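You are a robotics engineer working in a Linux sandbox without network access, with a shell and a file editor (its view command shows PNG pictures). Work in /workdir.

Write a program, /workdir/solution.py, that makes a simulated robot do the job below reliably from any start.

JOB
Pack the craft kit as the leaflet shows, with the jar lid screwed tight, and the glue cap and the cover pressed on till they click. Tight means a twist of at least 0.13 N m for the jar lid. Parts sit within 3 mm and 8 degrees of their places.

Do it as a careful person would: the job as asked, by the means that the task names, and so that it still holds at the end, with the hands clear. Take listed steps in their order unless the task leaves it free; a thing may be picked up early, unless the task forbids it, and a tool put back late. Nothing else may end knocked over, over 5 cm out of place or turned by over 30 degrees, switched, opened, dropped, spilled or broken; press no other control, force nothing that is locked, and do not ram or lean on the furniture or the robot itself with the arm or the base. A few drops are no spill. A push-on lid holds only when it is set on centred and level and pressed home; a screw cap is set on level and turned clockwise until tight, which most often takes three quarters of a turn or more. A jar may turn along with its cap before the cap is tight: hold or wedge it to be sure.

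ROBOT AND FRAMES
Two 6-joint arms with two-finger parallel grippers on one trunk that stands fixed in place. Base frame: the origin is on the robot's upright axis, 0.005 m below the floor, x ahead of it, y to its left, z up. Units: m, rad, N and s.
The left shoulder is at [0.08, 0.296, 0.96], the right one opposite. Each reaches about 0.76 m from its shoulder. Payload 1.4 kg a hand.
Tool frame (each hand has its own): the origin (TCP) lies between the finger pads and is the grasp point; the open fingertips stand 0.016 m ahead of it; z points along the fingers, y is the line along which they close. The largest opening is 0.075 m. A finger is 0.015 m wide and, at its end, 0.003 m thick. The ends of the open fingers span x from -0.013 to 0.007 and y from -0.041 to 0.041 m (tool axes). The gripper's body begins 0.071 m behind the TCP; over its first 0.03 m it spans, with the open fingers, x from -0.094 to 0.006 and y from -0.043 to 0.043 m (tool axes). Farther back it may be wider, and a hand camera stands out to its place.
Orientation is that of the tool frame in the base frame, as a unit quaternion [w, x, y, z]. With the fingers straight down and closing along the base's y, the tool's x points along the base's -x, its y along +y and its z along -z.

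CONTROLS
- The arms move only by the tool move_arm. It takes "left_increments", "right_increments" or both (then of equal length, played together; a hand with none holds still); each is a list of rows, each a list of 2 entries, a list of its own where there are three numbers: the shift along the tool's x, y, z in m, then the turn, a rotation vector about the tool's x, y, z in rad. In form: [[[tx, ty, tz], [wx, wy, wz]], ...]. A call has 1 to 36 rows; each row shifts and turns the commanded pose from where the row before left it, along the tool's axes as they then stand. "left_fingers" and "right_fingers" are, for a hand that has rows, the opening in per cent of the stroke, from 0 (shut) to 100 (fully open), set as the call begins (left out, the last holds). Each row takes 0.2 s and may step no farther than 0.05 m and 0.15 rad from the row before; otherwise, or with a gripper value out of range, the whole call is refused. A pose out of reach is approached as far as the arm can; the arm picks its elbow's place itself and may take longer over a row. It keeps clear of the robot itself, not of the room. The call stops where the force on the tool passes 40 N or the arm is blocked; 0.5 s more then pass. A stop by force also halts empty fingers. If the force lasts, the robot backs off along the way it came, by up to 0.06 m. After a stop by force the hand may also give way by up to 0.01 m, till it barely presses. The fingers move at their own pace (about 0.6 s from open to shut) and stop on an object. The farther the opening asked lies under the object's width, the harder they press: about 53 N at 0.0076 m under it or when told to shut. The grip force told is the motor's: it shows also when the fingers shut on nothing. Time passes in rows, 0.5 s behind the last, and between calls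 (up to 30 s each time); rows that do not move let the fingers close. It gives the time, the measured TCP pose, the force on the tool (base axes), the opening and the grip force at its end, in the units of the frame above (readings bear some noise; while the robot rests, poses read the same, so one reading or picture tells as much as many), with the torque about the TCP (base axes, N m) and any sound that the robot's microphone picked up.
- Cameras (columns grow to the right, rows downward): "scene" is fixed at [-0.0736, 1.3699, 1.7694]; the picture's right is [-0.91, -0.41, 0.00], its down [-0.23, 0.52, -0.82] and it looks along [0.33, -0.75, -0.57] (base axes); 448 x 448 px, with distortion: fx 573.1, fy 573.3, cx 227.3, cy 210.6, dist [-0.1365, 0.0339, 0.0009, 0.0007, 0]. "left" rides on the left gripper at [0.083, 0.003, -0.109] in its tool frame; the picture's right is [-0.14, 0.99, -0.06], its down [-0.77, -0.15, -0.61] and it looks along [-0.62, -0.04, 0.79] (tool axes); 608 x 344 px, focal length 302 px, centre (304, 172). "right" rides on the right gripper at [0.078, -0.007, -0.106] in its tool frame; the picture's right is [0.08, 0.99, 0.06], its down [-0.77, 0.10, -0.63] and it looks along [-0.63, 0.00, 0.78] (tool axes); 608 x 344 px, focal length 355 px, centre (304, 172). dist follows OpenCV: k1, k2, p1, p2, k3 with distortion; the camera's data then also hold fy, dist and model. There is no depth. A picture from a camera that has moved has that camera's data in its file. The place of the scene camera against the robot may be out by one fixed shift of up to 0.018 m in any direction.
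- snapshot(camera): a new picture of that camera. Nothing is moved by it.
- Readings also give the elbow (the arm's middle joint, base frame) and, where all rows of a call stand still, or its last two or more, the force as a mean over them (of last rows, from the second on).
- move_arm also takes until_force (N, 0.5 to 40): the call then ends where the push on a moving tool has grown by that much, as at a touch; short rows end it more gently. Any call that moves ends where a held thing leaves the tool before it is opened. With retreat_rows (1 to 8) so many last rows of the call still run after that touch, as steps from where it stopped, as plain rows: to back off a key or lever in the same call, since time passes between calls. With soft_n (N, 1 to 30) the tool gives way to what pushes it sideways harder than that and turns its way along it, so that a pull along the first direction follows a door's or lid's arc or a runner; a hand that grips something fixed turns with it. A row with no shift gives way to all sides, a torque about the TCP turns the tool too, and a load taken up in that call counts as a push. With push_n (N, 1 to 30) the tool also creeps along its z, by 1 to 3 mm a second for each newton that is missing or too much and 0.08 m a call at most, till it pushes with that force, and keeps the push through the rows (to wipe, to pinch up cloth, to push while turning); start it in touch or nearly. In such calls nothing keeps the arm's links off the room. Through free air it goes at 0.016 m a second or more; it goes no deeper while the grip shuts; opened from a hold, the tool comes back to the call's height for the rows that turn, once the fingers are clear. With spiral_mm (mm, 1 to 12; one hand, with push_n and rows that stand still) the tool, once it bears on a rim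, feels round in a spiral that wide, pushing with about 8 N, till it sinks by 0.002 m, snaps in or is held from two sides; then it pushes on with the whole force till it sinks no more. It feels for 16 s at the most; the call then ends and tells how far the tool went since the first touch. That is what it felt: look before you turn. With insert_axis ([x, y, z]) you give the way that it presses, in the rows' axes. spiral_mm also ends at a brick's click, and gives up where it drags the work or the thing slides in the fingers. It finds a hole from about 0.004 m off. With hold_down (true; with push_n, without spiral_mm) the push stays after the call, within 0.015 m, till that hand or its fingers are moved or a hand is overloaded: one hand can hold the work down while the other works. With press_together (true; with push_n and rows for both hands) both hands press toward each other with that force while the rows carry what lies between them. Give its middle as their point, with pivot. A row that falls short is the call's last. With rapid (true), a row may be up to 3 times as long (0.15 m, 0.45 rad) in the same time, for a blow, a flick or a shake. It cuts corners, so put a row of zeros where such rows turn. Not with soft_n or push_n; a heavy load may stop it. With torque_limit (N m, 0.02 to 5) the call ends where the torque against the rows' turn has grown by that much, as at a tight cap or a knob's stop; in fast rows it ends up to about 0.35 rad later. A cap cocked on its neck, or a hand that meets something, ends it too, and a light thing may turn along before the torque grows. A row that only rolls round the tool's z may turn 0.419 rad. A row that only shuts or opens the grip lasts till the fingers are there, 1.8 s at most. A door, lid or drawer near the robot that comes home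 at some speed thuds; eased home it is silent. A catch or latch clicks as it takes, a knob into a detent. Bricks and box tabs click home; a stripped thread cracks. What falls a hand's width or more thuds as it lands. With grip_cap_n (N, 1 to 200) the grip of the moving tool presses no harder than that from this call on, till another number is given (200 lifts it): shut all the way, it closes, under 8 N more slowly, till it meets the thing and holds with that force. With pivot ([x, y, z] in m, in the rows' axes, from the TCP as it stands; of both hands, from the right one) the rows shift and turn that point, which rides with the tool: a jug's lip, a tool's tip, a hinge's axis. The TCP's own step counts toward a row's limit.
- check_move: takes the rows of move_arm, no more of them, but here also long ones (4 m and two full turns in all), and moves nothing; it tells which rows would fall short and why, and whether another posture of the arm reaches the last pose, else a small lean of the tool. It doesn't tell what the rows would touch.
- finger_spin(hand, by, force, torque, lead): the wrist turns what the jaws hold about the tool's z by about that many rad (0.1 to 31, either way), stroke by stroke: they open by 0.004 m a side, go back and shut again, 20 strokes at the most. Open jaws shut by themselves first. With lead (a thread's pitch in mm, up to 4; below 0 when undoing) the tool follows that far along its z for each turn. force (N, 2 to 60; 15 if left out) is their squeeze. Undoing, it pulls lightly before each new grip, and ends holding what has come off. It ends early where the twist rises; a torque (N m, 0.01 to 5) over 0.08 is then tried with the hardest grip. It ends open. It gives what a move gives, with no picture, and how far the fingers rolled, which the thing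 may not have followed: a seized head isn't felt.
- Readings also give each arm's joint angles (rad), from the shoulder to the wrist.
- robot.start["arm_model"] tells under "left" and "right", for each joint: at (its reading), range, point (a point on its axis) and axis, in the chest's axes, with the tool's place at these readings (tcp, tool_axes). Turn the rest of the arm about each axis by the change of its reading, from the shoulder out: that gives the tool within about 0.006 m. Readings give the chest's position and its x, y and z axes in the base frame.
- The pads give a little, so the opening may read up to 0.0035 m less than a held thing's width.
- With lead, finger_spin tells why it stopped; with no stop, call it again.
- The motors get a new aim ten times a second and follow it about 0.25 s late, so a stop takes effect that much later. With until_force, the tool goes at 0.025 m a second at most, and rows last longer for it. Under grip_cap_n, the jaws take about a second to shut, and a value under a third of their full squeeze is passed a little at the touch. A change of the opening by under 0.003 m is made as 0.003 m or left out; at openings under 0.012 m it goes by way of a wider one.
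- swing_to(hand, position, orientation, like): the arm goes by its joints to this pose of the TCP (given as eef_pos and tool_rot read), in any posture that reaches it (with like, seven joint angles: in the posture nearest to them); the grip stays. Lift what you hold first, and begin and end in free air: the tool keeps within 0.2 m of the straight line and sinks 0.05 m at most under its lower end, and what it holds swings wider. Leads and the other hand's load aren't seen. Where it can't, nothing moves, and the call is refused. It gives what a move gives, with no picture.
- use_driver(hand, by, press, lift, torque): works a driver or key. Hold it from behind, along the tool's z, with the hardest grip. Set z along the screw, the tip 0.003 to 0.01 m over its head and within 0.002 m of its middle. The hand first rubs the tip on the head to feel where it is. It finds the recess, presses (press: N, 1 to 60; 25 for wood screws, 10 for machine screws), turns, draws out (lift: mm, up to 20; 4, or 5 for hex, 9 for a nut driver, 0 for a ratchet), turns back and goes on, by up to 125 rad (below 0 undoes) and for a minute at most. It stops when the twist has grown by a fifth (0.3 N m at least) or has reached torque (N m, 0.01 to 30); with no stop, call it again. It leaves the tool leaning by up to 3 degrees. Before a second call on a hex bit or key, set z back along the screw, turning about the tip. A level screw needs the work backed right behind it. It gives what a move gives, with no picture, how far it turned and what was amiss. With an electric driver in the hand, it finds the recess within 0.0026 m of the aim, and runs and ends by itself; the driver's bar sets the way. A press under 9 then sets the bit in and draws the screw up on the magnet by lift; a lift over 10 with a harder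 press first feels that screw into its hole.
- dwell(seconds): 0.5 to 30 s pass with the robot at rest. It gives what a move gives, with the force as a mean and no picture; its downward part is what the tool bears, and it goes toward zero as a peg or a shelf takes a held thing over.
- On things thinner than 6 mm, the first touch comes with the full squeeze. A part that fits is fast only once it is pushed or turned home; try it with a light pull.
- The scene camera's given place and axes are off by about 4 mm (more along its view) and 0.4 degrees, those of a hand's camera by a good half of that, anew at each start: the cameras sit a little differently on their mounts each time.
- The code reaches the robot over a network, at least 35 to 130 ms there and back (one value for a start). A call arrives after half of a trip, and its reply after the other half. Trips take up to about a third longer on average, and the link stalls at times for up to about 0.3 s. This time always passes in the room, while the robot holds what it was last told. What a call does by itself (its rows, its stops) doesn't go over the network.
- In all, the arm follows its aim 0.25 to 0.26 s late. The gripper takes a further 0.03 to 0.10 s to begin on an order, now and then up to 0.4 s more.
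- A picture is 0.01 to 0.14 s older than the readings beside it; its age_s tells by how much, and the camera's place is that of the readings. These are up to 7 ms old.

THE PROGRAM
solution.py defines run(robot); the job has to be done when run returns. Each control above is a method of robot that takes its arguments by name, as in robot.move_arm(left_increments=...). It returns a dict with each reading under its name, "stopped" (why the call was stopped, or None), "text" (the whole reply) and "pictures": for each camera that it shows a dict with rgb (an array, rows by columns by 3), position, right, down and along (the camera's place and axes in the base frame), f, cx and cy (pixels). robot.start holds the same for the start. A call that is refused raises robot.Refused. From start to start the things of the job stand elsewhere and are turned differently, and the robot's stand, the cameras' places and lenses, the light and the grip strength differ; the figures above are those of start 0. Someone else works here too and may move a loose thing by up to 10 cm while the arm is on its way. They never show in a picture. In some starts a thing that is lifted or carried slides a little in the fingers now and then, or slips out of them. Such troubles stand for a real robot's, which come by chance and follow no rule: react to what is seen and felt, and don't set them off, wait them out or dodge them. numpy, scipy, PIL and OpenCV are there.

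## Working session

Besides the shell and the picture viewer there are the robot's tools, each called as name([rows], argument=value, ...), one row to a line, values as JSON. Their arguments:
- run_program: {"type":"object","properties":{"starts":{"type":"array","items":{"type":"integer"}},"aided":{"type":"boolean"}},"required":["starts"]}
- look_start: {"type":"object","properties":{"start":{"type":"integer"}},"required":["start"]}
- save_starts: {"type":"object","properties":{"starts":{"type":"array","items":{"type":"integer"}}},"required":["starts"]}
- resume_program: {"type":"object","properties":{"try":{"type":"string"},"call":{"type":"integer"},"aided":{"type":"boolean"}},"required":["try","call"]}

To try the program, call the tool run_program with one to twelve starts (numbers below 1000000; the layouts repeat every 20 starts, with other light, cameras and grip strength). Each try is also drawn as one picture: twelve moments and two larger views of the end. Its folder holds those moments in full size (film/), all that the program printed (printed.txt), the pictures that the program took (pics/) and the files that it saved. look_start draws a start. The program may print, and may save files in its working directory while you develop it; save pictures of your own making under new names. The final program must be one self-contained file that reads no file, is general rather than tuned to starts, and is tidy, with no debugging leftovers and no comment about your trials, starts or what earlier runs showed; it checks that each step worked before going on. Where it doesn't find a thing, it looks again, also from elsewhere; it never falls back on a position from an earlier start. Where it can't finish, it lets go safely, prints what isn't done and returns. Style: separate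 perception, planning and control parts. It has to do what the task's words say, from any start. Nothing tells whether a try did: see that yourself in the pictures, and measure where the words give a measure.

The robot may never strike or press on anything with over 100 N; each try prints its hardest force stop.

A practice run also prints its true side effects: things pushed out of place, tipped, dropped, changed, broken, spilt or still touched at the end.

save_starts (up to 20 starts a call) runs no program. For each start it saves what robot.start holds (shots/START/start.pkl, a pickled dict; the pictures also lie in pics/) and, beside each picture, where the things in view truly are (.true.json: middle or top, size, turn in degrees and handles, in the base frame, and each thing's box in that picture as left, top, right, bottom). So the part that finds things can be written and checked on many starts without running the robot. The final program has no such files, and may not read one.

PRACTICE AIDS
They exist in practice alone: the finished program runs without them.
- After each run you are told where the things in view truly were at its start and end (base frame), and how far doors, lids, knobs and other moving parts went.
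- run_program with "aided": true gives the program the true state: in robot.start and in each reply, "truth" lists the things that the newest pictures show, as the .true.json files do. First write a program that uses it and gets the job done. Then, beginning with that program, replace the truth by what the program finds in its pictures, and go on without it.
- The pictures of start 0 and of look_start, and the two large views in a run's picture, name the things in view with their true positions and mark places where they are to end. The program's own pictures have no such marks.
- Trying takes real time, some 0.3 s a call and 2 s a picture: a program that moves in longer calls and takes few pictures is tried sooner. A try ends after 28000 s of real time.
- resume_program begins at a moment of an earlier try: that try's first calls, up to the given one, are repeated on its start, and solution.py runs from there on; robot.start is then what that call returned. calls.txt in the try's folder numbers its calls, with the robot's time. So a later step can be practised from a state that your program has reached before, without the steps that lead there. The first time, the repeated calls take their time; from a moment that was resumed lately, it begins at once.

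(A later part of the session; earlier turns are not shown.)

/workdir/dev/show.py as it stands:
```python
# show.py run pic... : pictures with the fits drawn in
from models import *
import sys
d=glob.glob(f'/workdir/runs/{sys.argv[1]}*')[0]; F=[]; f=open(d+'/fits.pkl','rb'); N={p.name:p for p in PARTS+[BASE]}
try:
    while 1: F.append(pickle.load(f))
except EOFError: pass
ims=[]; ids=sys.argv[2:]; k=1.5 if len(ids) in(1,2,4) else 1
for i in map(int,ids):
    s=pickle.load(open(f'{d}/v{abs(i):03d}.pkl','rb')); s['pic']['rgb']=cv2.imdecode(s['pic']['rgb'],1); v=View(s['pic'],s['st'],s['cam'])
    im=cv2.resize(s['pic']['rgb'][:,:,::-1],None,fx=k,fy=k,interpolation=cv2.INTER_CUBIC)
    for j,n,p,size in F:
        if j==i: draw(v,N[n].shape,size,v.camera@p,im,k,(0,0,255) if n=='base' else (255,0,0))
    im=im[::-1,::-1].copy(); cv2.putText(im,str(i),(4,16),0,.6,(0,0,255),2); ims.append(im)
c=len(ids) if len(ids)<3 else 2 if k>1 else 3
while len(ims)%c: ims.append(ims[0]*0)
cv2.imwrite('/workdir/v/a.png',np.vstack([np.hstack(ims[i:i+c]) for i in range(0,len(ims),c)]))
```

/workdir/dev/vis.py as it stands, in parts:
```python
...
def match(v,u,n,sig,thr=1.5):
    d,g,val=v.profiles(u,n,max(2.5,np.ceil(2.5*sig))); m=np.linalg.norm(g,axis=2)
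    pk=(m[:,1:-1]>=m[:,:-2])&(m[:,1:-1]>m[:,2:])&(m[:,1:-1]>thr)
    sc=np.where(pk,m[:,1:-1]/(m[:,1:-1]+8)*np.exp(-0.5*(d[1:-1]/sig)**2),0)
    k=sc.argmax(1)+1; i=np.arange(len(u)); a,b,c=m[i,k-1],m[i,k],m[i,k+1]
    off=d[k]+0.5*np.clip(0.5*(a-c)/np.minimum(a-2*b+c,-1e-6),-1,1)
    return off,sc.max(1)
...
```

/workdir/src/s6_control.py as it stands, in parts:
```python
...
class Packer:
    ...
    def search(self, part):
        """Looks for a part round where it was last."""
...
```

run_program(starts=[120,123,127,134,138,132,121,122,125,146], aided=true)

```text
start 120: the program ran to its end; ended at 1052 s after 635 calls; force stops 0; side effects: none; picture: runs/029_start120/film.png
truly, at the start (base frame, m): kit base middle [0.588, 0.074, 0.764], turned -92.0 degrees; chalk pastel middle [0.464, 0.04, 0.752], turned -100.0 degrees; chalk pastel middle [0.415, -0.121, 0.752], turned 105.0 degrees; chalk pastel middle [0.414, 0.426, 0.752], turned 3.0 degrees; chalk pastel middle [0.472, 0.243, 0.752], turned -157.0 degrees; glue bottle middle [0.67, 0.228, 0.773], turned 165.0 degrees; glitter jar middle [0.417, 0.175, 0.765], turned -108.0 degrees; yarn spool middle [0.345, 0.202, 0.765], turned -150.0 degrees; sticker roll middle [0.47, -0.014, 0.754], turned 114.0 degrees; stamp block middle [0.578, 0.331, 0.758], turned -127.0 degrees; bottle cap middle [0.363, -0.214, 0.754], turned -15.0 degrees; jar lid middle [0.78, -0.135, 0.75], turned 38.0 degrees; kit cover middle [0.546, -0.215, 0.793], turned -65.0 degrees; venus ball middle [0.359, 0.626, 0.77], turned -89.0 degrees; saturn ball middle [0.442, 0.638, 0.774], turned -89.0 degrees
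truly, at the end (base frame, m): kit base middle [0.391, 0.044, 0.764], turned -84.0 degrees; chalk pastel middle [0.357, 0.127, 0.762], turned -84.0 degrees; chalk pastel middle [0.36, 0.096, 0.762], turned -84.0 degrees; chalk pastel middle [0.363, 0.065, 0.762], turned 96.0 degrees; chalk pastel middle [0.368, 0.035, 0.762], turned -84.0 degrees; glue bottle middle [0.42, 0.127, 0.783], turned 127.0 degrees; glitter jar middle [0.426, 0.069, 0.775], turned -148.0 degrees; yarn spool middle [0.433, 0.009, 0.781], turned 164.0 degrees; sticker roll middle [0.399, -0.036, 0.771], turned 70.0 degrees; stamp block middle [0.358, -0.002, 0.767], turned 96.0 degrees; bottle cap middle [0.42, 0.127, 0.807], turned 43.0 degrees; jar lid middle [0.426, 0.069, 0.793], turned -71.0 degrees; kit cover middle [0.391, 0.044, 0.798], turned -84.0 degrees
the cover has slipped out
stopped in row 8 (right hand): the held thing left the tool; the commanded pose is now the measured one

start 123: the program ran to its end; ended at 927 s after 574 calls; force stops 0; side effects: none; picture: runs/029_start123/film.png
truly, at the start (base frame, m): kit base middle [0.554, -0.046, 0.751], turned -105.0 degrees; chalk pastel middle [0.544, 0.186, 0.738], turned -51.0 degrees; chalk pastel middle [0.772, 0.232, 0.738], turned 174.0 degrees; chalk pastel middle [0.36, 0.039, 0.738], turned 139.0 degrees; chalk pastel middle [0.415, -0.063, 0.738], turned 1.0 degrees; glue bottle middle [0.466, 0.218, 0.76], turned 70.0 degrees; glitter jar middle [0.389, 0.314, 0.752], turned -26.0 degrees; yarn spool middle [0.455, 0.042, 0.751], turned -99.0 degrees; sticker roll middle [0.384, 0.173, 0.741], turned -115.0 degrees; stamp block middle [0.602, 0.125, 0.744], turned -82.0 degrees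; bottle cap middle [0.413, -0.215, 0.741], turned 177.0 degrees; jar lid middle [0.572, 0.293, 0.736], turned 102.0 degrees; kit cover middle [0.548, -0.411, 0.779], turned -13.0 degrees
truly, at the end (base frame, m): kit base middle [0.381, 0.025, 0.751], turned -81.0 degrees; chalk pastel middle [0.343, 0.106, 0.748], turned -81.0 degrees; chalk pastel middle [0.348, 0.075, 0.748], turned -81.0 degrees; chalk pastel middle [0.353, 0.044, 0.748], turned -81.0 degrees; chalk pastel middle [0.358, 0.013, 0.748], turned -81.0 degrees; glue bottle middle [0.405, 0.11, 0.769], turned 42.0 degrees; glitter jar middle [0.414, 0.052, 0.761], turned -34.0 degrees; yarn spool middle [0.425, -0.006, 0.767], turned -76.0 degrees; sticker roll middle [0.392, -0.054, 0.757], turned -134.0 degrees; stamp block middle [0.35, -0.024, 0.753], turned -171.0 degrees; bottle cap middle [0.405, 0.11, 0.793], turned -163.0 degrees; jar lid middle [0.414, 0.052, 0.779], turned 17.0 degrees; kit cover middle [0.381, 0.025, 0.784], turned 99.0 degrees
the base has moved

start 127: the program ran to its end; ended at 1049 s after 651 calls; force stops 0; side effects: none; picture: runs/029_start127/film.png
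truly, at the start (base frame, m): kit base middle [0.481, 0.108, 0.753], turned 118.0 degrees; chalk pastel middle [0.421, 0.299, 0.741], turned 169.0 degrees; chalk pastel middle [0.624, 0.021, 0.741], turned -36.0 degrees; chalk pastel middle [0.233, 0.213, 0.741], turned -49.0 degrees; chalk pastel middle [0.33, 0.29, 0.741], turned 49.0 degrees; glue bottle middle [0.404, -0.096, 0.763], turned -102.0 degrees; glitter jar middle [0.303, 0.053, 0.754], turned -116.0 degrees; yarn spool middle [0.291, 0.179, 0.754], turned -110.0 degrees; sticker roll middle [0.544, 0.351, 0.743], turned -66.0 degrees; stamp block middle [0.558, 0.255, 0.747], turned -150.0 degrees; bottle cap middle [0.534, -0.111, 0.743], turned -7.0 degrees; jar lid middle [0.654, -0.097, 0.739], turned -171.0 degrees; kit cover middle [0.767, -0.322, 0.783], turned 121.0 degrees; jupiter ball middle [0.242, 0.531, 0.768], turned -21.0 degrees; saturn ball middle [0.155, 0.466, 0.763], turned -51.0 degrees
truly, at the end (base frame, m): kit base middle [0.42, 0.056, 0.753], turned 92.0 degrees; chalk pastel middle [0.447, -0.032, 0.751], turned 92.0 degrees; chalk pastel middle [0.446, 0.0, 0.751], turned -88.0 degrees; chalk pastel middle [0.445, 0.032, 0.751], turned -88.0 degrees; chalk pastel middle [0.445, 0.064, 0.751], turned 92.0 degrees; glue bottle middle [0.383, -0.027, 0.772], turned -95.0 degrees; glitter jar middle [0.382, 0.033, 0.764], turned -130.0 degrees; yarn spool middle [0.38, 0.094, 0.771], turned -103.0 degrees; sticker roll middle [0.419, 0.137, 0.76], turned -124.0 degrees; stamp block middle [0.457, 0.102, 0.756], turned -178.0 degrees; bottle cap middle [0.383, -0.027, 0.797], turned -2.0 degrees; jar lid middle [0.382, 0.033, 0.783], turned 22.0 degrees; kit cover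 middle [0.42, 0.056, 0.788], turned 92.0 degrees; saturn ball middle [0.155, 0.466, 0.763], turned -51.0 degrees
the cover has moved
lost sight of the cover or its seat
lost sight of the cover or its seat
lost sight of the cover or its seat

start 134: the program ran to its end; ended at 857 s after 562 calls; force stops 0; side effects: none; picture: runs/029_start134/film.png
truly, at the start (base frame, m): kit base middle [0.523, 0.056, 0.764], turned -79.0 degrees; chalk pastel middle [0.697, 0.106, 0.751], turned 3.0 degrees; chalk pastel middle [0.486, -0.156, 0.751], turned -30.0 degrees; chalk pastel middle [0.671, 0.267, 0.751], turned 14.0 degrees; chalk pastel middle [0.443, 0.333, 0.751], turned -59.0 degrees; glue bottle middle [0.365, 0.337, 0.773], turned -33.0 degrees; glitter jar middle [0.482, 0.202, 0.765], turned -79.0 degrees; yarn spool middle [0.385, 0.199, 0.764], turned -137.0 degrees; sticker roll middle [0.546, 0.275, 0.753], turned -34.0 degrees; stamp block middle [0.503, -0.348, 0.757], turned -153.0 degrees; bottle cap middle [0.373, 0.103, 0.753], turned -172.0 degrees; jar lid middle [0.713, 0.019, 0.749], turned -48.0 degrees; kit cover middle [0.684, -0.294, 0.793], turned -69.0 degrees
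truly, at the end (base frame, m): kit base middle [0.405, 0.037, 0.764], turned -71.0 degrees; chalk pastel middle [0.352, 0.114, 0.761], turned -71.0 degrees; chalk pastel middle [0.363, 0.083, 0.761], turned -71.0 degrees; chalk pastel middle [0.373, 0.053, 0.761], turned -71.0 degrees; chalk pastel middle [0.384, 0.022, 0.761], turned -71.0 degrees; glue bottle middle [0.415, 0.129, 0.783], turned -31.0 degrees; glitter jar middle [0.434, 0.071, 0.774], turned -103.0 degrees; yarn spool middle [0.455, 0.014, 0.781], turned -165.0 degrees; sticker roll middle [0.431, -0.04, 0.77], turned -87.0 degrees; stamp block middle [0.383, -0.018, 0.767], turned -161.0 degrees; bottle cap middle [0.415, 0.129, 0.808], turned -166.0 degrees; jar lid middle [0.434, 0.071, 0.793], turned -151.0 degrees; kit cover middle [0.405, 0.037, 0.798], turned 109.0 degrees

start 138: the program ran to its end; ended at 993 s after 600 calls; force stops 0; side effects: none; picture: runs/029_start138/film.png
truly, at the start (base frame, m): kit base middle [0.495, 0.14, 0.764], turned -37.0 degrees; chalk pastel middle [0.691, 0.133, 0.752], turned 119.0 degrees; chalk pastel middle [0.515, -0.231, 0.752], turned -118.0 degrees; chalk pastel middle [0.71, 0.017, 0.752], turned 36.0 degrees; chalk pastel middle [0.546, -0.111, 0.752], turned -164.0 degrees; glue bottle middle [0.352, 0.333, 0.774], turned -147.0 degrees; glitter jar middle [0.401, 0.057, 0.765], turned -148.0 degrees; yarn spool middle [0.456, -0.136, 0.765], turned -21.0 degrees; sticker roll middle [0.276, 0.159, 0.754], turned -147.0 degrees; stamp block middle [0.387, -0.032, 0.758], turned -8.0 degrees; jar lid middle [0.18, 0.225, 0.75], turned -131.0 degrees; kit cover middle [0.747, -0.151, 0.794], turned -171.0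 degrees
truly, at the end (base frame, m): kit base middle [0.391, 0.025, 0.764], turned -50.0 degrees; chalk pastel middle [0.315, 0.077, 0.761], turned 130.0 degrees; chalk pastel middle [0.336, 0.052, 0.761], turned -50.0 degrees; chalk pastel middle [0.356, 0.028, 0.761], turned 130.0 degrees; chalk pastel middle [0.377, 0.003, 0.761], turned -50.0 degrees; glue bottle middle [0.368, 0.114, 0.783], turned -139.0 degrees; glitter jar middle [0.408, 0.067, 0.775], turned 92.0 degrees; yarn spool middle [0.448, 0.021, 0.782], turned -37.0 degrees; sticker roll middle [0.443, -0.038, 0.771], turned -145.0 degrees; stamp block middle [0.391, -0.034, 0.767], turned -50.0 degrees; bottle cap middle [0.368, 0.114, 0.808], turned -109.0 degrees; jar lid middle [0.408, 0.067, 0.794], turned 30.0 degrees; kit cover middle [0.391, 0.025, 0.799], turned -50.0 degrees

start 132: the program ran to its end; ended at 753 s after 486 calls; force stops 0; side effects: none; picture: runs/029_start132/film.png
truly, at the start (base frame, m): kit base middle [0.462, -0.082, 0.768], turned -94.0 degrees; chalk pastel middle [0.323, -0.348, 0.756], turned -103.0 degrees; chalk pastel middle [0.313, -0.595, 0.756], turned 42.0 degrees; chalk pastel middle [0.597, -0.133, 0.756], turned 115.0 degrees; chalk pastel middle [0.474, -0.286, 0.756], turned 84.0 degrees; glue bottle middle [0.611, -0.296, 0.777], turned 109.0 degrees; glitter jar middle [0.337, -0.213, 0.769], turned 169.0 degrees; yarn spool middle [0.304, -0.438, 0.768], turned 131.0 degrees; sticker roll middle [0.613, 0.052, 0.758], turned -138.0 degrees; stamp block middle [0.302, 0.038, 0.761], turned 143.0 degrees; bottle cap middle [0.342, -0.046, 0.758], turned -63.0 degrees; jar lid middle [0.408, 0.195, 0.754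], turned 52.0 degrees; kit cover middle [0.496, -0.453, 0.796], turned -110.0 degrees
truly, at the end (base frame, m): kit base middle [0.382, -0.083, 0.768], turned -106.0 degrees; chalk pastel middle [0.382, 0.006, 0.765], turned -106.0 degrees; chalk pastel middle [0.374, -0.024, 0.765], turned 74.0 degrees; chalk pastel middle [0.365, -0.053, 0.765], turned 74.0 degrees; chalk pastel middle [0.358, -0.083, 0.765], turned 74.0 degrees; glue bottle middle [0.44, -0.017, 0.786], turned 159.0 degrees; glitter jar middle [0.424, -0.074, 0.778], turned 80.0 degrees; yarn spool middle [0.408, -0.13, 0.784], turned -174.0 degrees; sticker roll middle [0.36, -0.158, 0.774], turned -179.0 degrees; stamp block middle [0.335, -0.113, 0.77], turned 164.0 degrees; bottle cap middle [0.44, -0.017, 0.81], turned -78.0 degrees; jar lid middle [0.424, -0.074, 0.796], turned 149.0 degrees; kit cover middle [0.382, -0.083, 0.801], turned 74.0 degrees; venus ball middle [0.414, 0.429, 0.774], turned -88.0 degrees; neptune ball middle [0.473, 0.447, 0.776], turned -129.0 degrees; saturn ball middle [0.538, 0.405, 0.778], turned -120.0 degrees

start 121: the program ran to its end; ended at 929 s after 608 calls; force stops 0; side effects: none; picture: runs/029_start121/film.png
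truly, at the start (base frame, m): kit base middle [0.67, 0.087, 0.75], turned 104.0 degrees; chalk pastel middle [0.457, 0.024, 0.737], turned -156.0 degrees; chalk pastel middle [0.414, -0.068, 0.737], turned -64.0 degrees; chalk pastel middle [0.431, 0.273, 0.737], turned 19.0 degrees; chalk pastel middle [0.641, 0.495, 0.737], turned 26.0 degrees; glue bottle middle [0.595, 0.357, 0.759], turned -99.0 degrees; glitter jar middle [0.58, 0.266, 0.751], turned 36.0 degrees; yarn spool middle [0.401, 0.384, 0.75], turned -160.0 degrees; sticker roll middle [0.504, 0.316, 0.74], turned 36.0 degrees; stamp block middle [0.457, 0.208, 0.743], turned 38.0 degrees; bottle cap middle [0.442, 0.106, 0.74], turned -85.0 degrees; jar lid middle [0.383, -0.127, 0.736], turned -29.0 degrees; kit cover middle [0.582, -0.214, 0.778], turned 106.0 degrees; venus ball middle [0.447, 0.707, 0.756], turned -97.0 degrees; neptune ball middle [0.412, 0.796, 0.758], turned -117.0 degrees; jupiter ball middle [0.592, 0.719, 0.765], turned -86.0 degrees
truly, at the end (base frame, m): kit base middle [0.431, 0.039, 0.75], turned 91.0 degrees; chalk pastel middle [0.458, -0.047, 0.747], turned 91.0 degrees; chalk pastel middle [0.458, -0.016, 0.747], turned -89.0 degrees; chalk pastel middle [0.457, 0.015, 0.747], turned 91.0 degrees; chalk pastel middle [0.456, 0.045, 0.747], turned -89.0 degrees; glue bottle middle [0.396, -0.042, 0.768], turned -147.0 degrees; glitter jar middle [0.395, 0.017, 0.76], turned 71.0 degrees; yarn spool middle [0.392, 0.076, 0.766], turned 138.0 degrees; sticker roll middle [0.43, 0.117, 0.756], turned 25.0 degrees; stamp block middle [0.467, 0.081, 0.753], turned 1.0 degrees; bottle cap middle [0.396, -0.042, 0.792], turned -152.0 degrees; jar lid middle [0.395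, 0.017, 0.778], turned 31.0 degrees; kit cover middle [0.431, 0.039, 0.783], turned 92.0 degrees

start 122: the program ran to its end; ended at 937 s after 622 calls; force stops 0; side effects: none; picture: runs/029_start122/film.png
truly, at the start (base frame, m): kit base middle [0.583, -0.236, 0.753], turned -96.0 degrees; chalk pastel middle [0.593, 0.182, 0.741], turned 132.0 degrees; chalk pastel middle [0.376, -0.089, 0.741], turned 176.0 degrees; chalk pastel middle [0.589, 0.271, 0.741], turned -14.0 degrees; chalk pastel middle [0.503, -0.015, 0.741], turned -39.0 degrees; glue bottle middle [0.431, -0.175, 0.762], turned -92.0 degrees; glitter jar middle [0.491, 0.155, 0.754], turned 180.0 degrees; yarn spool middle [0.392, -0.269, 0.754], turned 132.0 degrees; sticker roll middle [0.714, -0.361, 0.743], turned -72.0 degrees; stamp block middle [0.472, 0.047, 0.746], turned 129.0 degrees; bottle cap middle [0.68, -0.081, 0.743], turned 85.0 degrees; jar lid middle [0.415, -0.388, 0.739], turned 176.0 degrees; kit cover middle [0.477, -0.506, 0.782], turned -12.0 degrees
truly, at the end (base frame, m): kit base middle [0.439, -0.272, 0.753], turned -96.0 degrees; chalk pastel middle [0.424, -0.182, 0.75], turned 84.0 degrees; chalk pastel middle [0.421, -0.214, 0.75], turned 84.0 degrees; chalk pastel middle [0.417, -0.245, 0.75], turned -96.0 degrees; chalk pastel middle [0.414, -0.276, 0.75], turned -96.0 degrees; glue bottle middle [0.486, -0.195, 0.772], turned -101.0 degrees; glitter jar middle [0.48, -0.255, 0.764], turned 68.0 degrees; yarn spool middle [0.474, -0.314, 0.77], turned 120.0 degrees; sticker roll middle [0.43, -0.35, 0.759], turned -147.0 degrees; stamp block middle [0.397, -0.31, 0.756], turned 84.0 degrees; bottle cap middle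 [0.486, -0.195, 0.796], turned 66.0 degrees; jar lid middle [0.48, -0.255, 0.782], turned -16.0 degrees; kit cover middle [0.439, -0.272, 0.787], turned 84.0 degrees; venus ball middle [0.533, 0.451, 0.759], turned -104.0 degrees
the cover has moved

start 125: the program ran to its end; ended at 819 s after 510 calls; force stops 0; side effects: none; picture: runs/029_start125/film.png
truly, at the start (base frame, m): kit base middle [0.503, -0.013, 0.752], turned -167.0 degrees; chalk pastel middle [0.327, 0.002, 0.74], turned 116.0 degrees; chalk pastel middle [0.429, -0.195, 0.74], turned -124.0 degrees; chalk pastel middle [0.343, 0.072, 0.74], turned -122.0 degrees; chalk pastel middle [0.299, 0.201, 0.74], turned 121.0 degrees; glue bottle middle [0.387, 0.363, 0.761], turned 113.0 degrees; glitter jar middle [0.646, -0.13, 0.753], turned 131.0 degrees; yarn spool middle [0.627, 0.141, 0.752], turned 134.0 degrees; sticker roll middle [0.533, 0.372, 0.742], turned -45.0 degrees; stamp block middle [0.422, 0.1, 0.745], turned 132.0 degrees; bottle cap middle [0.531, -0.225, 0.742], turned -46.0 degrees; jar lid middle [0.497, -0.134, 0.738], turned -4.0 degrees; kit cover middle [0.602, -0.323, 0.781], turned -137.0 degrees
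truly, at the end (base frame, m): kit base middle [0.403, -0.035, 0.752], turned -168.0 degrees; chalk pastel middle [0.484, 0.007, 0.749], turned 12.0 degrees; chalk pastel middle [0.453, 0.0, 0.749], turned 12.0 degrees; chalk pastel middle [0.422, -0.006, 0.749], turned -168.0 degrees; chalk pastel middle [0.391, -0.013, 0.749], turned 12.0 degrees; glue bottle middle [0.49, -0.056, 0.771], turned 61.0 degrees; glitter jar middle [0.431, -0.068, 0.763], turned 135.0 degrees; yarn spool middle [0.374, -0.081, 0.769], turned 89.0 degrees; sticker roll middle [0.325, -0.05, 0.758], turned -131.0 degrees; stamp block middle [0.353, -0.007, 0.755], turned -168.0 degrees; bottle cap middle [0.49, -0.056, 0.795], turned -37.0 degrees; jar lid middle [0.431, -0.068, 0.781], turned 176.0 degrees; kit cover middle [0.403, -0.035, 0.786], turned -168.0 degrees
the spool has moved

start 146: the program ran to its end; ended at 816 s after 549 calls; force stops 0; side effects: none; picture: runs/029_start146/film.png
truly, at the start (base frame, m): kit base middle [0.497, 0.026, 0.767], turned -136.0 degrees; chalk pastel middle [0.522, 0.196, 0.755], turned 6.0 degrees; chalk pastel middle [0.388, 0.413, 0.755], turned -123.0 degrees; chalk pastel middle [0.361, 0.239, 0.755], turned 172.0 degrees; chalk pastel middle [0.287, -0.067, 0.755], turned -83.0 degrees; glue bottle middle [0.362, -0.269, 0.776], turned 129.0 degrees; glitter jar middle [0.347, 0.14, 0.768], turned -109.0 degrees; yarn spool middle [0.608, 0.163, 0.768], turned 56.0 degrees; sticker roll middle [0.406, -0.213, 0.757], turned -19.0 degrees; stamp block middle [0.591, 0.311, 0.761], turned -56.0 degrees; bottle cap middle [0.46, 0.188, 0.757], turned -178.0 degrees; jar lid middle [0.267, 0.385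, 0.753], turned 83.0 degrees; kit cover middle [0.564, -0.295, 0.795], turned 141.0 degrees; leaflet middle [0.747, 0.161, 0.88], turned -86.0 degrees
truly, at the end (base frame, m): kit base middle [0.384, -0.054, 0.767], turned -120.0 degrees; chalk pastel middle [0.407, 0.031, 0.764], turned 60.0 degrees; chalk pastel middle [0.391, 0.005, 0.764], turned -120.0 degrees; chalk pastel middle [0.376, -0.022, 0.764], turned -120.0 degrees; chalk pastel middle [0.36, -0.048, 0.764], turned -120.0 degrees; glue bottle middle [0.456, -0.006, 0.785], turned 144.0 degrees; glitter jar middle [0.427, -0.056, 0.777], turned -175.0 degrees; yarn spool middle [0.398, -0.105, 0.783], turned 72.0 degrees; sticker roll middle [0.343, -0.12, 0.773], turned 27.0 degrees; stamp block middle [0.331, -0.072, 0.77], turned -120.0 degrees; bottle cap middle [0.456, -0.006, 0.809], turned 133.0 degrees; jar lid middle [0.427, -0.056, 0.795], turned 23.0 degrees; kit cover middle [0.384, -0.054, 0.8], turned -121.0 degrees
the base has moved
the spool has moved
```

```bash
cd /workdir/dev; ./summ 029; grep -h "DONE cover" ../runs/029_*/log.txt;  for d in ../runs/029_*; do grep -h "DONE jar lid" $d/log.txt | tail -1; done
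```

```text
== 029_start120 moves 30 gauges 47 sunk 12
484: DOUBT spool False TRUE [-258.4  -88.2] z[-16.2  23.9] tilt0 yaw-63.0
980:  !#432 move r n8 t708.5 [ 533.7 -219.6  870.4] F [-0.8  0.3 -1.5] Mz 0.03 o 0.0437  stopped in row 8 (right hand): the held thing left the tool; the commanded pose is now the measured one
981:SETBACK stopped in row 8 (right hand): the held thing left the tool; the commanded pose is now the measured one
984:SETBACK the cover has slipped out
1289: DOUBT orange chalk None TRUE [ 1.2 -1.4] z[-0.5 14.5] tilt0 yaw0.0
1416:END [] cpu118
== 029_start121 moves 23 gauges 57 sunk 12
1214: DOUBT glue cap None TRUE [ 0.  -0.4] z[ 1.4 19.4] tilt0 yaw-242.0
1215: DOUBT jar lid None TRUE [-0.5  0.5] z[ 0.4 10.4] tilt0 yaw-60.0
1291:END [] cpu94
== 029_start122 moves 27 gauges 50 sunk 13
1280: DOUBT pink chalk False TRUE [-0.2  1.4] z[-0.5 13.5] tilt0 yaw0.0
1308:SETBACK the cover has moved
1325: DOUBT pink chalk False TRUE [-0.2  1.4] z[-0.5 13.5] tilt0 yaw0.0
1413:END [] cpu103
== 029_start123 moves 25 gauges 45 sunk 12
171:SETBACK the base has moved
285: DOUBT yellow chalk False TRUE [-30.9  -0. ] z[ 0.5 14.5] tilt0 yaw-1.0
1147: DOUBT pink chalk False TRUE [-0.4  0.4] z[ 0.5 14.5] tilt0 yaw0.0
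1249:END [] cpu98
== 029_start125 moves 21 gauges 43 sunk 12
402:SETBACK the spool has moved
1071:END [] cpu87
== 029_start127 moves 28 gauges 46 sunk 12
1063: DOUBT glue cap None TRUE [ 1.2 -0.1] z[ 0.8 20.8] tilt0 yaw-93.0
1078:SETBACK the cover has moved
1106: DOUBT glue cap None TRUE [ 1.2 -0.1] z[ 0.8 20.8] tilt0 yaw-93.0
1138:SETBACK lost sight of the cover or its seat
1177: DOUBT glue cap None TRUE [ 1.2 -0.1] z[ 0.8 20.8] tilt0 yaw-93.0
1217:SETBACK lost sight of the cover or its seat
1256: DOUBT glue cap None TRUE [ 1.2 -0.1] z[ 0.8 20.8] tilt0 yaw-93.0
1288:SETBACK lost sight of the cover or its seat
1370: DOUBT glue cap None TRUE [ 1.2 -0.1] z[ 0.8 20.8] tilt0 yaw-93.0
1449:END [] cpu99
== 029_start132 moves 20 gauges 50 sunk 12
956: DOUBT orange chalk None TRUE [ 0.7 -0.2] z[ 0.6 14.6] tilt0 yaw0.0
1056:END [] cpu83
== 029_start134 moves 24 gauges 45 sunk 12
1200:END [] cpu93
== 029_start138 moves 27 gauges 47 sunk 12
324: DOUBT grey chalk None TRUE [-32.    0.6] z[ 0.2 15.2] tilt0 yaw0.0
339: DOUBT grey chalk None TRUE [-32.    0.6] z[ 0.2 15.2] tilt0 yaw0.0
1179: DOUBT sticker roll None TRUE [-0.6  0.3] z[ 0.4 20.4] tilt0 yaw-95.0
1259:END [] cpu105
== 029_start146 moves 21 gauges 59 sunk 15
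547:SETBACK the base has moved
564:SETBACK the spool has moved
1191:END [] cpu89
 DONE cover TRUE [ 1.  -0.1] z[ 1.7 97.7] tilt0 yaw0.0
 DONE cover TRUE [0. 0.] z[ 1.7 98.7] tilt0 yaw1.0
 DONE cover TRUE [ 0.1 -1. ] z[ 0.7 99.7] tilt1 yaw180.0
 DONE cover TRUE [-0.3 -2. ] z[  1.7 100.7] tilt1 yaw180.0
 DONE cover TRUE [0. 0.] z[ 1.7 99.7] tilt0 yaw0.0
 DONE cover TRUE [ 1. -0.] z[  1.6 101.6] tilt0 yaw-1.0
 DONE cover TRUE [0. 0.] z[ 1.8 97.8] tilt0 yaw180.0
 DONE cover TRUE [-0.3 -0.9] z[  1.6 102.6] tilt0 yaw181.0
 DONE cover TRUE [0. 0.] z[  1.6 101.6] tilt0 yaw0.0
 DONE cover TRUE [ 0.5 -0.9] z[ 1.8 96.8] tilt0 yaw0.0
 DONE jar lid TRUE [-0.3 -0.6] z[ 0.3 10.3] tilt0 yaw13.0 8.2 True
 DONE jar lid TRUE [-0.5  0.5] z[ 0.4 10.4] tilt0 yaw-60.0 12.2 True
 DONE jar lid TRUE [ 0.9 -0.1] z[ 0.1 10.1] tilt0 yaw79.0 9.5 True
 DONE jar lid TRUE [ 0.4 -1.3] z[ 0.3 11.3] tilt0 yaw99.0 8.4 True
 DONE jar lid TRUE [0.8 0.7] z[ 0.9 10.9] tilt0 yaw344.0 9.4 True
 DONE jar lid TRUE [0.8 0.7] z[ 1.1 11.1] tilt0 yaw-71.0 9.8 True
 DONE jar lid TRUE [0.4 0.4] z[ 0.8 10.8] tilt0 yaw255.0 9.1 True
 DONE jar lid TRUE [-1.1 -0.8] z[ 0.8 11.8] tilt0 yaw-80.0 7.7 True
 DONE jar lid TRUE [-1.  -0.7] z[ 0.9 10.9] tilt0 yaw80.0 9.2 True
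 DONE jar lid TRUE [1.2 0.2] z[ 0.2 10.2] tilt0 yaw143.0 9.1 True
```

```bash
cd /workdir/dev; ./ctx 029_start127 1108,1142 'cover|base'; ./ctx 029_start120 958,1010 'cover' ; grep -n "pic" ../runs/029_start127/log.txt | awk -F: '$1>1125 && $1<1140'
```

```text
 #513 move l n21 t816.7 [344.1 84.1 921.9] F [-0.1 0.3 -1.5] Mz 0.0 o 0.0023 
 fit 163 base q0.69 c1.00 sh0.85 n1154 [-1.8 1.7 0.3 -0.1 0.2 -0.4]
MOVE @514 cover seat right lean34 w70 cost2.8 [ 643.1 -166.3] [424.1 61.5] cpu85
 #515 move l n10 t819.8 [ 243.9 270.4 1040.4] F [2.4 0.5 0.8] Mz 0.01 o 0.0203 
 #516 move r n14 t823.2 [ 616.5 -186.8 857.9] F [-0.7 -1.2 1.5] Mz 0.0 o 0.0748 
 fit 164 cover q0.71 c0.89 sh0.58 n232 [ 1.8 3.6 0.1 0.1 -0.2 0.4]
 #518 move r n2 t824.4 [ 624.8 -184.4 851.1] F [-6.4 -1.1 0.4] Mz -0.06 o 0.0748 
 fit 165 cover q0.68 c0.87 sh0.57 n230 [ 0.1 -0.7 0.7 0.1 -0.1 -0.2]
 #520 move r n9 t827.0 [ 633. -180.2 829. ] F [-4.6 -1. 0. ] Mz 0.05 o 0.0748 uf 
 #521 move r n3 t828.2 [ 634.1 -179.1 828.2] F [-1.8 -0.4 1.4] Mz 0.05 o 0.0748 uf 
 #522 move r n3 t829.8 [ 635. -179. 828.3] F [-3.8 -0.3 0.1] Mz -0.02 o 0.0679 {'grip_cap_n': 45} 
 fit 166 cover q0.68 c0.41 sh0.53 n212 [ 1.1 0.1 0.6 -0.2 0. -0.1]
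 fit 166 cover q0.69 c0.41 sh0.53 n212 [ 0.1 -0. -0. -0. 0.1 0. ]
 #524 move r n8 t832.2 [ 632.2 -179. 848.7] F [ 1. 0.2 -3.8] Mz 0.0 o 0.0679 
 fit 167 cover q0.71 c0.42 sh0.53 n212 [-0. -0. 0.1 0. 0.1 0.1]
 fit 167 cover q0.71 c0.42 sh0.53 n212 [-0.1 -0. 0.1 0. 0.1 0.1]
 #526 move r n18 t836.7 [414.4 46.1 908.5] F [-2.6 -3.8 -1.9] Mz 0.04 o 0.0679 
SETBACK lost sight of the cover or its seat
 #528 move r n12 t839.8 [414.6 45.7 978.6] F [1.9 2.1 0.7] Mz 0.04 o 0.0679 
 #529 move r n16 t843.7 [ 632. -184.6 855.3] F [-5.9 -0.7 -1.1] Mz -0.06 o 0.0679 
 fit 169 cover q0.70 c0.41 sh0.53 n212 [ 0.1 0. -0. -0. 0.1 0. ]
 #422 move r n9 t690.8 [ 664.2 -106.1 799.1] F [ 5.9 3.4 -0.5] Mz -0.03 o 0.0 
 #423 move r n10 t693.6 [ 514.6 -154.4 932.7] F [ 1.3 0.6 -1.4] Mz -0.01 o 0.0041 
 FIND {'jar lid': [658.0, -143.0]}
MOVE @424 cover relay right lean49 w70 cost4.1 [ 540.1 -218.4] [600. 100.] cpu98
 #425 move r n15 t700.3 [ 519.5 -227. 878.3] F [-1. -0.3 1.6] Mz -0.01 o 0.0746 
 fit 150 cover q0.73 c0.73 sh0.58 n235 [-5.8 -3.6 0.8 -0. 0.3 -2.1]
 #427 move r n2 t701.7 [ 516.2 -228.4 869.4] F [ 0.5 -0.2 1.1] Mz -0.02 o 0.0746 
 fit 151 cover q0.74 c0.61 sh0.64 n257 [ 0.4 1.4 0. 0.2 -0.1 0.3]
 #429 move r n11 t704.9 [ 532.7 -218.9 845. ] F [-3. -1.1 1.5] Mz 0.05 o 0.0746 uf 
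 #430 move r n3 t706.4 [ 533.9 -218.9 845.8] F [-0.2 -0.1 0. ] Mz 0.02 o 0.066 {'grip_cap_n': 45} 
 fit 152 cover q0.73 c0.27 sh0.58 n235 [-0.4 0.1 0.7 0. -0.4 -0.2]
 fit 152 cover q0.74 c0.27 sh0.58 n234 [-0.4 -0. 0. 0. -0.1 -0.1]
 !#432 move r n8 t708.5 [ 533.7 -219.6 870.4] F [-0.8 0.3 -1.5] Mz 0.03 o 0.0437 stopped in row 8 (right hand): the held thing lef
SETBACK stopped in row 8 (right hand): the held thing left the tool; the commanded pose is now the measured one
 #433 move r n12 t711.6 [ 533.2 -219.2 938.7] F [-0.1 -0.3 -2.2] Mz 0.04 o 0.0 
 #434 move r n7 t713.8 [ 541.4 -217.8 870.4] F [ 0.6 -0.6 2.4] Mz -0.06 o 0.0 
SETBACK the cover has slipped out
 #435 move r n2 t715.2 [ 542.1 -217.9 870.7] F [-2. -0.1 1. ] Mz -0.04 o 0.0749 
 #436 move r n8 t717.4 [ 541.7 -217.8 910.1] F [-0.5 0.7 -2.6] Mz -0.06 o 0.0749 
 #437 move r n10 t720.2 [ 501.2 -230.4 935.8] F [-3.3 -1.1 0.2] Mz -0.01 o 0.0036 
 FIND {'cover': [533.0, -223.0]}
MOVE @438 cover relay right lean49 w70 cost3.3 [ 532.9 -223.2] [575. 125.] cpu103
 #439 move r n10 t726.8 [ 509.3 -229.8 875.3] F [0.6 0.7 0.8] Mz 0.03 o 0.0749 
 fit 154 cover q0.73 c0.55 sh0.63 n252 [-2.2 -1. 0.8 0.1 0. -0.4]
 #441 move r n2 t728.2 [ 512.2 -230.5 868.9] F [-2.6 0.7 0.7] Mz -0.01 o 0.0749 
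 fit 155 cover q0.75 c0.52 sh0.64 n257 [ 0.7 0.1 0.2 0.2 -0. 0.1]
 #443 move r n11 t731.4 [ 529.9 -221.5 846.4] F [-2.3 -1.1 1.9] Mz 0.03 o 0.0749 uf 
 #444 move r n3 t732.7 [ 529.9 -222.2 845.7] F [ 0.5 -0.6 1.3] Mz 0.04 o 0.0749 uf 
 #445 move r n3 t734.1 [ 530. -222.6 845.5] F [-1.5 -0.1 2. ] Mz 0.05 o 0.066 {'grip_cap_n': 45} 
 fit 156 cover q0.72 c0.26 sh0.58 n234 [-1. 0.2 0. 0.3 -0.2 0.2]
 fit 156 cover q0.74 c0.27 sh0.58 n234 [-0.4 0.1 0.1 -0. -0.2 -0.1]
 #447 move r n8 t736.6 [ 528.2 -223.3 867.2] F [ 1. -0.1 -3.8] Mz 0.02 o 0.066 
1127:  #523 pic 166
1132:  #525 pic 167
1137:  #527 pic 168
```

```bash
cd /workdir/dev; grep -nE "MOVE|SETB|pic" ../runs/029_start127/log.txt | awk -F: '$1>1140' | grep -B1 -E "SETB|MOVE" | cut -c1-140; python show.py 029_start127 -167 -168
```

```text
1182:  #541 pic 172
1187:MOVE @541 cover seat right lean34 w70 cost3.4 [ 643.7 -168.4] [424.   61.5] cpu88
--
1216:  #559 pic 178
1217:SETBACK lost sight of the cover or its seat
--
1261:  #573 pic 182
1266:MOVE @573 cover seat right lean34 w70 cost4.0 [ 643.2 -169.4] [423.9  61.5] cpu91
--
1287:  #586 pic 187
1288:SETBACK lost sight of the cover or its seat
--
1300:  #595 pic 189
1302:MOVE @595 cover relay right lean34 w70 cost4.6 [ 644.6 -171. ] [ 600. -100.] cpu92
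--
1375:  #617 pic 197
1380:MOVE @617 cover seat right lean34 w16 cost1.5 [598.8 -98.3] [423.9  61.6] cpu96
```

View /workdir/v/a.png

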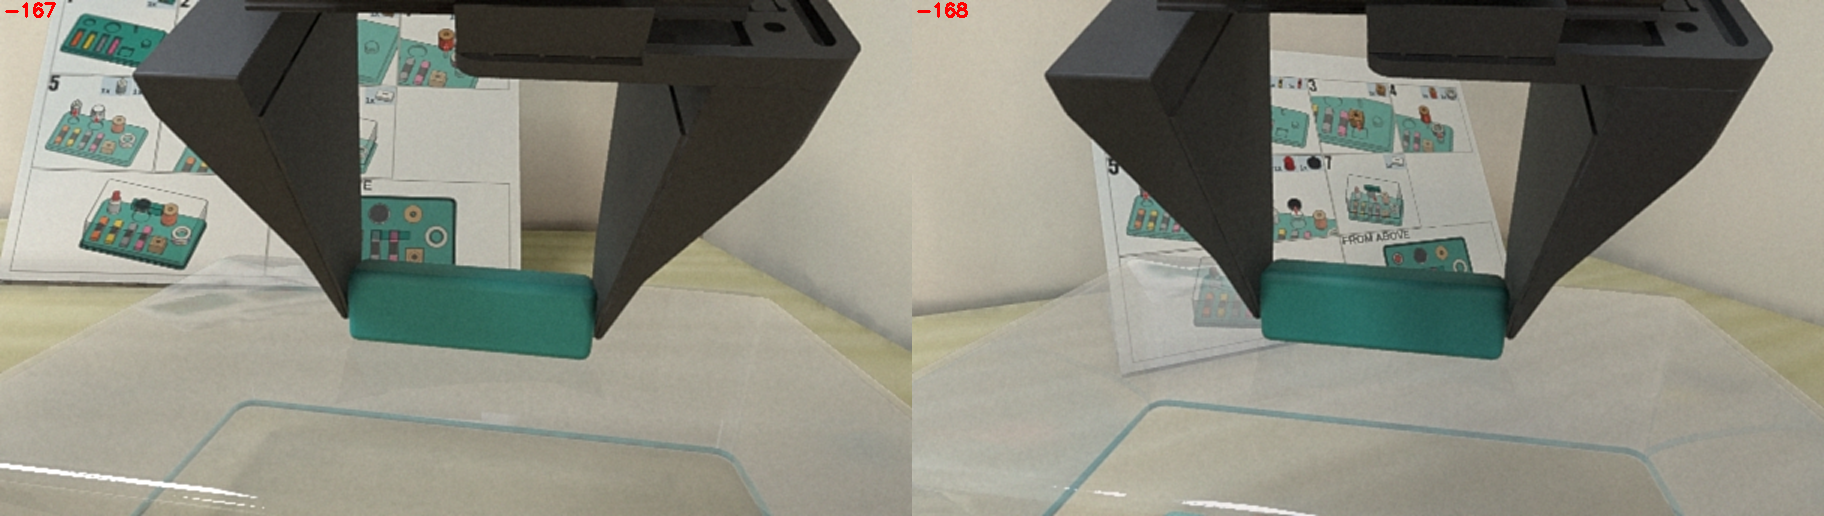

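```bash
cd /workdir/dev; python - <<'E'
import glob,re,collections,numpy as np
R=collections.defaultdict(list)
for d in sorted(glob.glob('/workdir/runs/02[4589]*')):
    L=open(d+'/log.txt').read().split('\n'); mv=None;first=None;n=0
    for l in L+['MOVE end']:
        if l.startswith('MOVE'):
            if mv and first: R[mv].append((first,n))
            m=re.match(r'MOVE @\d+ (.*) seat \w+ lean(\d+) w(\S+)',l); mv=m and (m[1].split()[-1],int(m[2]),m[3]); first=None;n=0
        m=re.search(r'fit \d+ base .* sh(\S+)',l)
        if m: sh=float(m[1])
        if l.startswith(' gauge'):
            n+=1
            if first is None: first=sh
for k in sorted(R): print(k,' '.join(f'{a:.2f}/{n}' for a,n in sorted(R[k])[:9]),len(R[k]))
E
```

```text
('bottle', 0, '26') 0.30/4 0.44/4 0.50/3 0.56/4 0.57/4 0.58/3 0.58/3 0.59/3 0.59/3 13
('bottle', 7, '26') 0.24/5 0.33/4 0.35/6 3
('bottle', 9, '26') 0.51/4 1
('bottle', 14, '26') 0.32/4 0.43/3 2
('bottle', 21, '26') 0.12/3 0.18/3 0.20/3 0.39/7 0.55/4 0.60/3 0.63/3 7
('bottle', 27, '26') 0.15/6 0.16/3 0.22/4 3
('cap', 0, '17') 0.26/6 0.29/4 0.30/5 0.31/3 0.31/5 0.43/4 0.44/3 0.58/3 0.58/3 18
('cap', 7, '17') 0.21/3 0.22/3 0.35/6 0.45/3 0.75/3 5
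('cap', 9, '17') 0.75/4 1
('cap', 14, '17') 0.72/3 0.75/3 0.82/3 3
('chalk', 0, '15') 0.42/7 0.44/6 0.47/3 0.48/3 0.48/4 0.50/3 0.50/3 0.50/3 0.52/3 69
('chalk', 7, '15') 0.45/6 0.46/3 0.46/4 0.46/5 0.48/3 0.48/3 0.50/5 0.51/3 0.51/3 22
('chalk', 9, '15') 0.52/4 0.73/5 0.76/3 0.76/7 4
('chalk', 14, '15') 0.47/5 0.50/4 0.52/5 0.55/4 0.57/4 0.58/3 0.60/4 0.61/3 0.62/4 15
('chalk', 21, '15') 0.51/4 0.55/5 0.63/3 0.64/3 0.67/4 0.70/5 0.75/4 7
('chalk', 21, '66') 0.26/7 0.70/4 2
('chalk', 27, '15') 0.54/3 0.54/4 0.66/3 0.70/3 0.71/3 0.73/3 6
('chalk', 27, '66') 0.25/4 0.41/18 0.42/6 3
('cover', 0, '16') 0.59/8 0.72/7 2
('cover', 7, '16') 0.50/6 0.54/6 0.57/6 0.58/4 0.60/7 0.64/6 6
('cover', 14, '16') 0.34/4 0.44/5 0.47/7 0.65/5 0.65/6 5
('cover', 21, '16') 0.31/10 0.41/7 0.50/5 0.51/4 4
('cover', 21, '70') 0.44/5 0.52/5 2
('cover', 27, '16') 0.28/8 0.32/6 2
('cover', 27, '70') 0.21/7 0.27/8 0.31/8 3
('cover', 34, '16') 0.13/7 1
('jar', 0, '36') 0.27/3 0.28/3 0.32/4 0.33/4 0.33/4 0.34/4 0.37/3 0.38/3 0.38/5 22
('jar', 7, '36') 0.36/3 0.41/4 0.44/4 0.50/4 4
('jar', 14, '36') 0.32/3 1
('jar', 27, '36') 0.42/4 1
('lid', 0, '37') 0.34/5 0.37/4 0.39/3 0.39/3 0.40/4 0.40/4 0.41/4 0.44/4 0.46/3 29
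('roll', 0, '42') 0.17/3 0.17/3 0.17/4 0.19/4 0.20/4 0.21/4 0.23/3 0.26/6 0.28/3 13
('roll', 7, '42') 0.14/3 0.22/3 0.22/4 0.24/3 4
('roll', 14, '42') 0.17/3 0.25/4 0.48/4 0.62/5 0.63/4 5
('roll', 21, '42') 0.29/4 0.34/4 0.35/7 0.39/3 0.50/3 0.60/3 0.65/3 7
('roll', 27, '42') 0.41/4 1
('spool', 0, '34') 0.22/4 0.23/4 0.24/5 0.31/3 0.38/3 0.39/5 0.41/3 0.42/3 0.47/5 15
('spool', 7, '34') 0.15/4 0.19/4 0.25/7 3
('spool', 9, '34') 0.28/3 1
('spool', 14, '34') 0.26/4 0.33/3 0.36/5 3
('spool', 17, '34') 0.45/4 1
('spool', 21, '34') 0.13/5 0.18/4 0.25/4 0.36/3 0.46/3 5
('spool', 27, '34') 0.19/3 0.19/10 0.26/3 3
('stamp', 0, '30') 0.27/5 0.29/3 0.32/5 0.33/6 0.33/7 0.35/3 0.36/3 0.37/4 0.37/4 16
('stamp', 7, '30') 0.26/4 0.52/5 2
('stamp', 14, '30') 0.25/4 0.26/5 2
('stamp', 21, '30') 0.24/3 0.33/3 0.36/5 0.44/3 0.54/4 0.78/10 0.83/3 0.86/4 0.89/3 9
('stamp', 27, '30') 0.85/5 1
```

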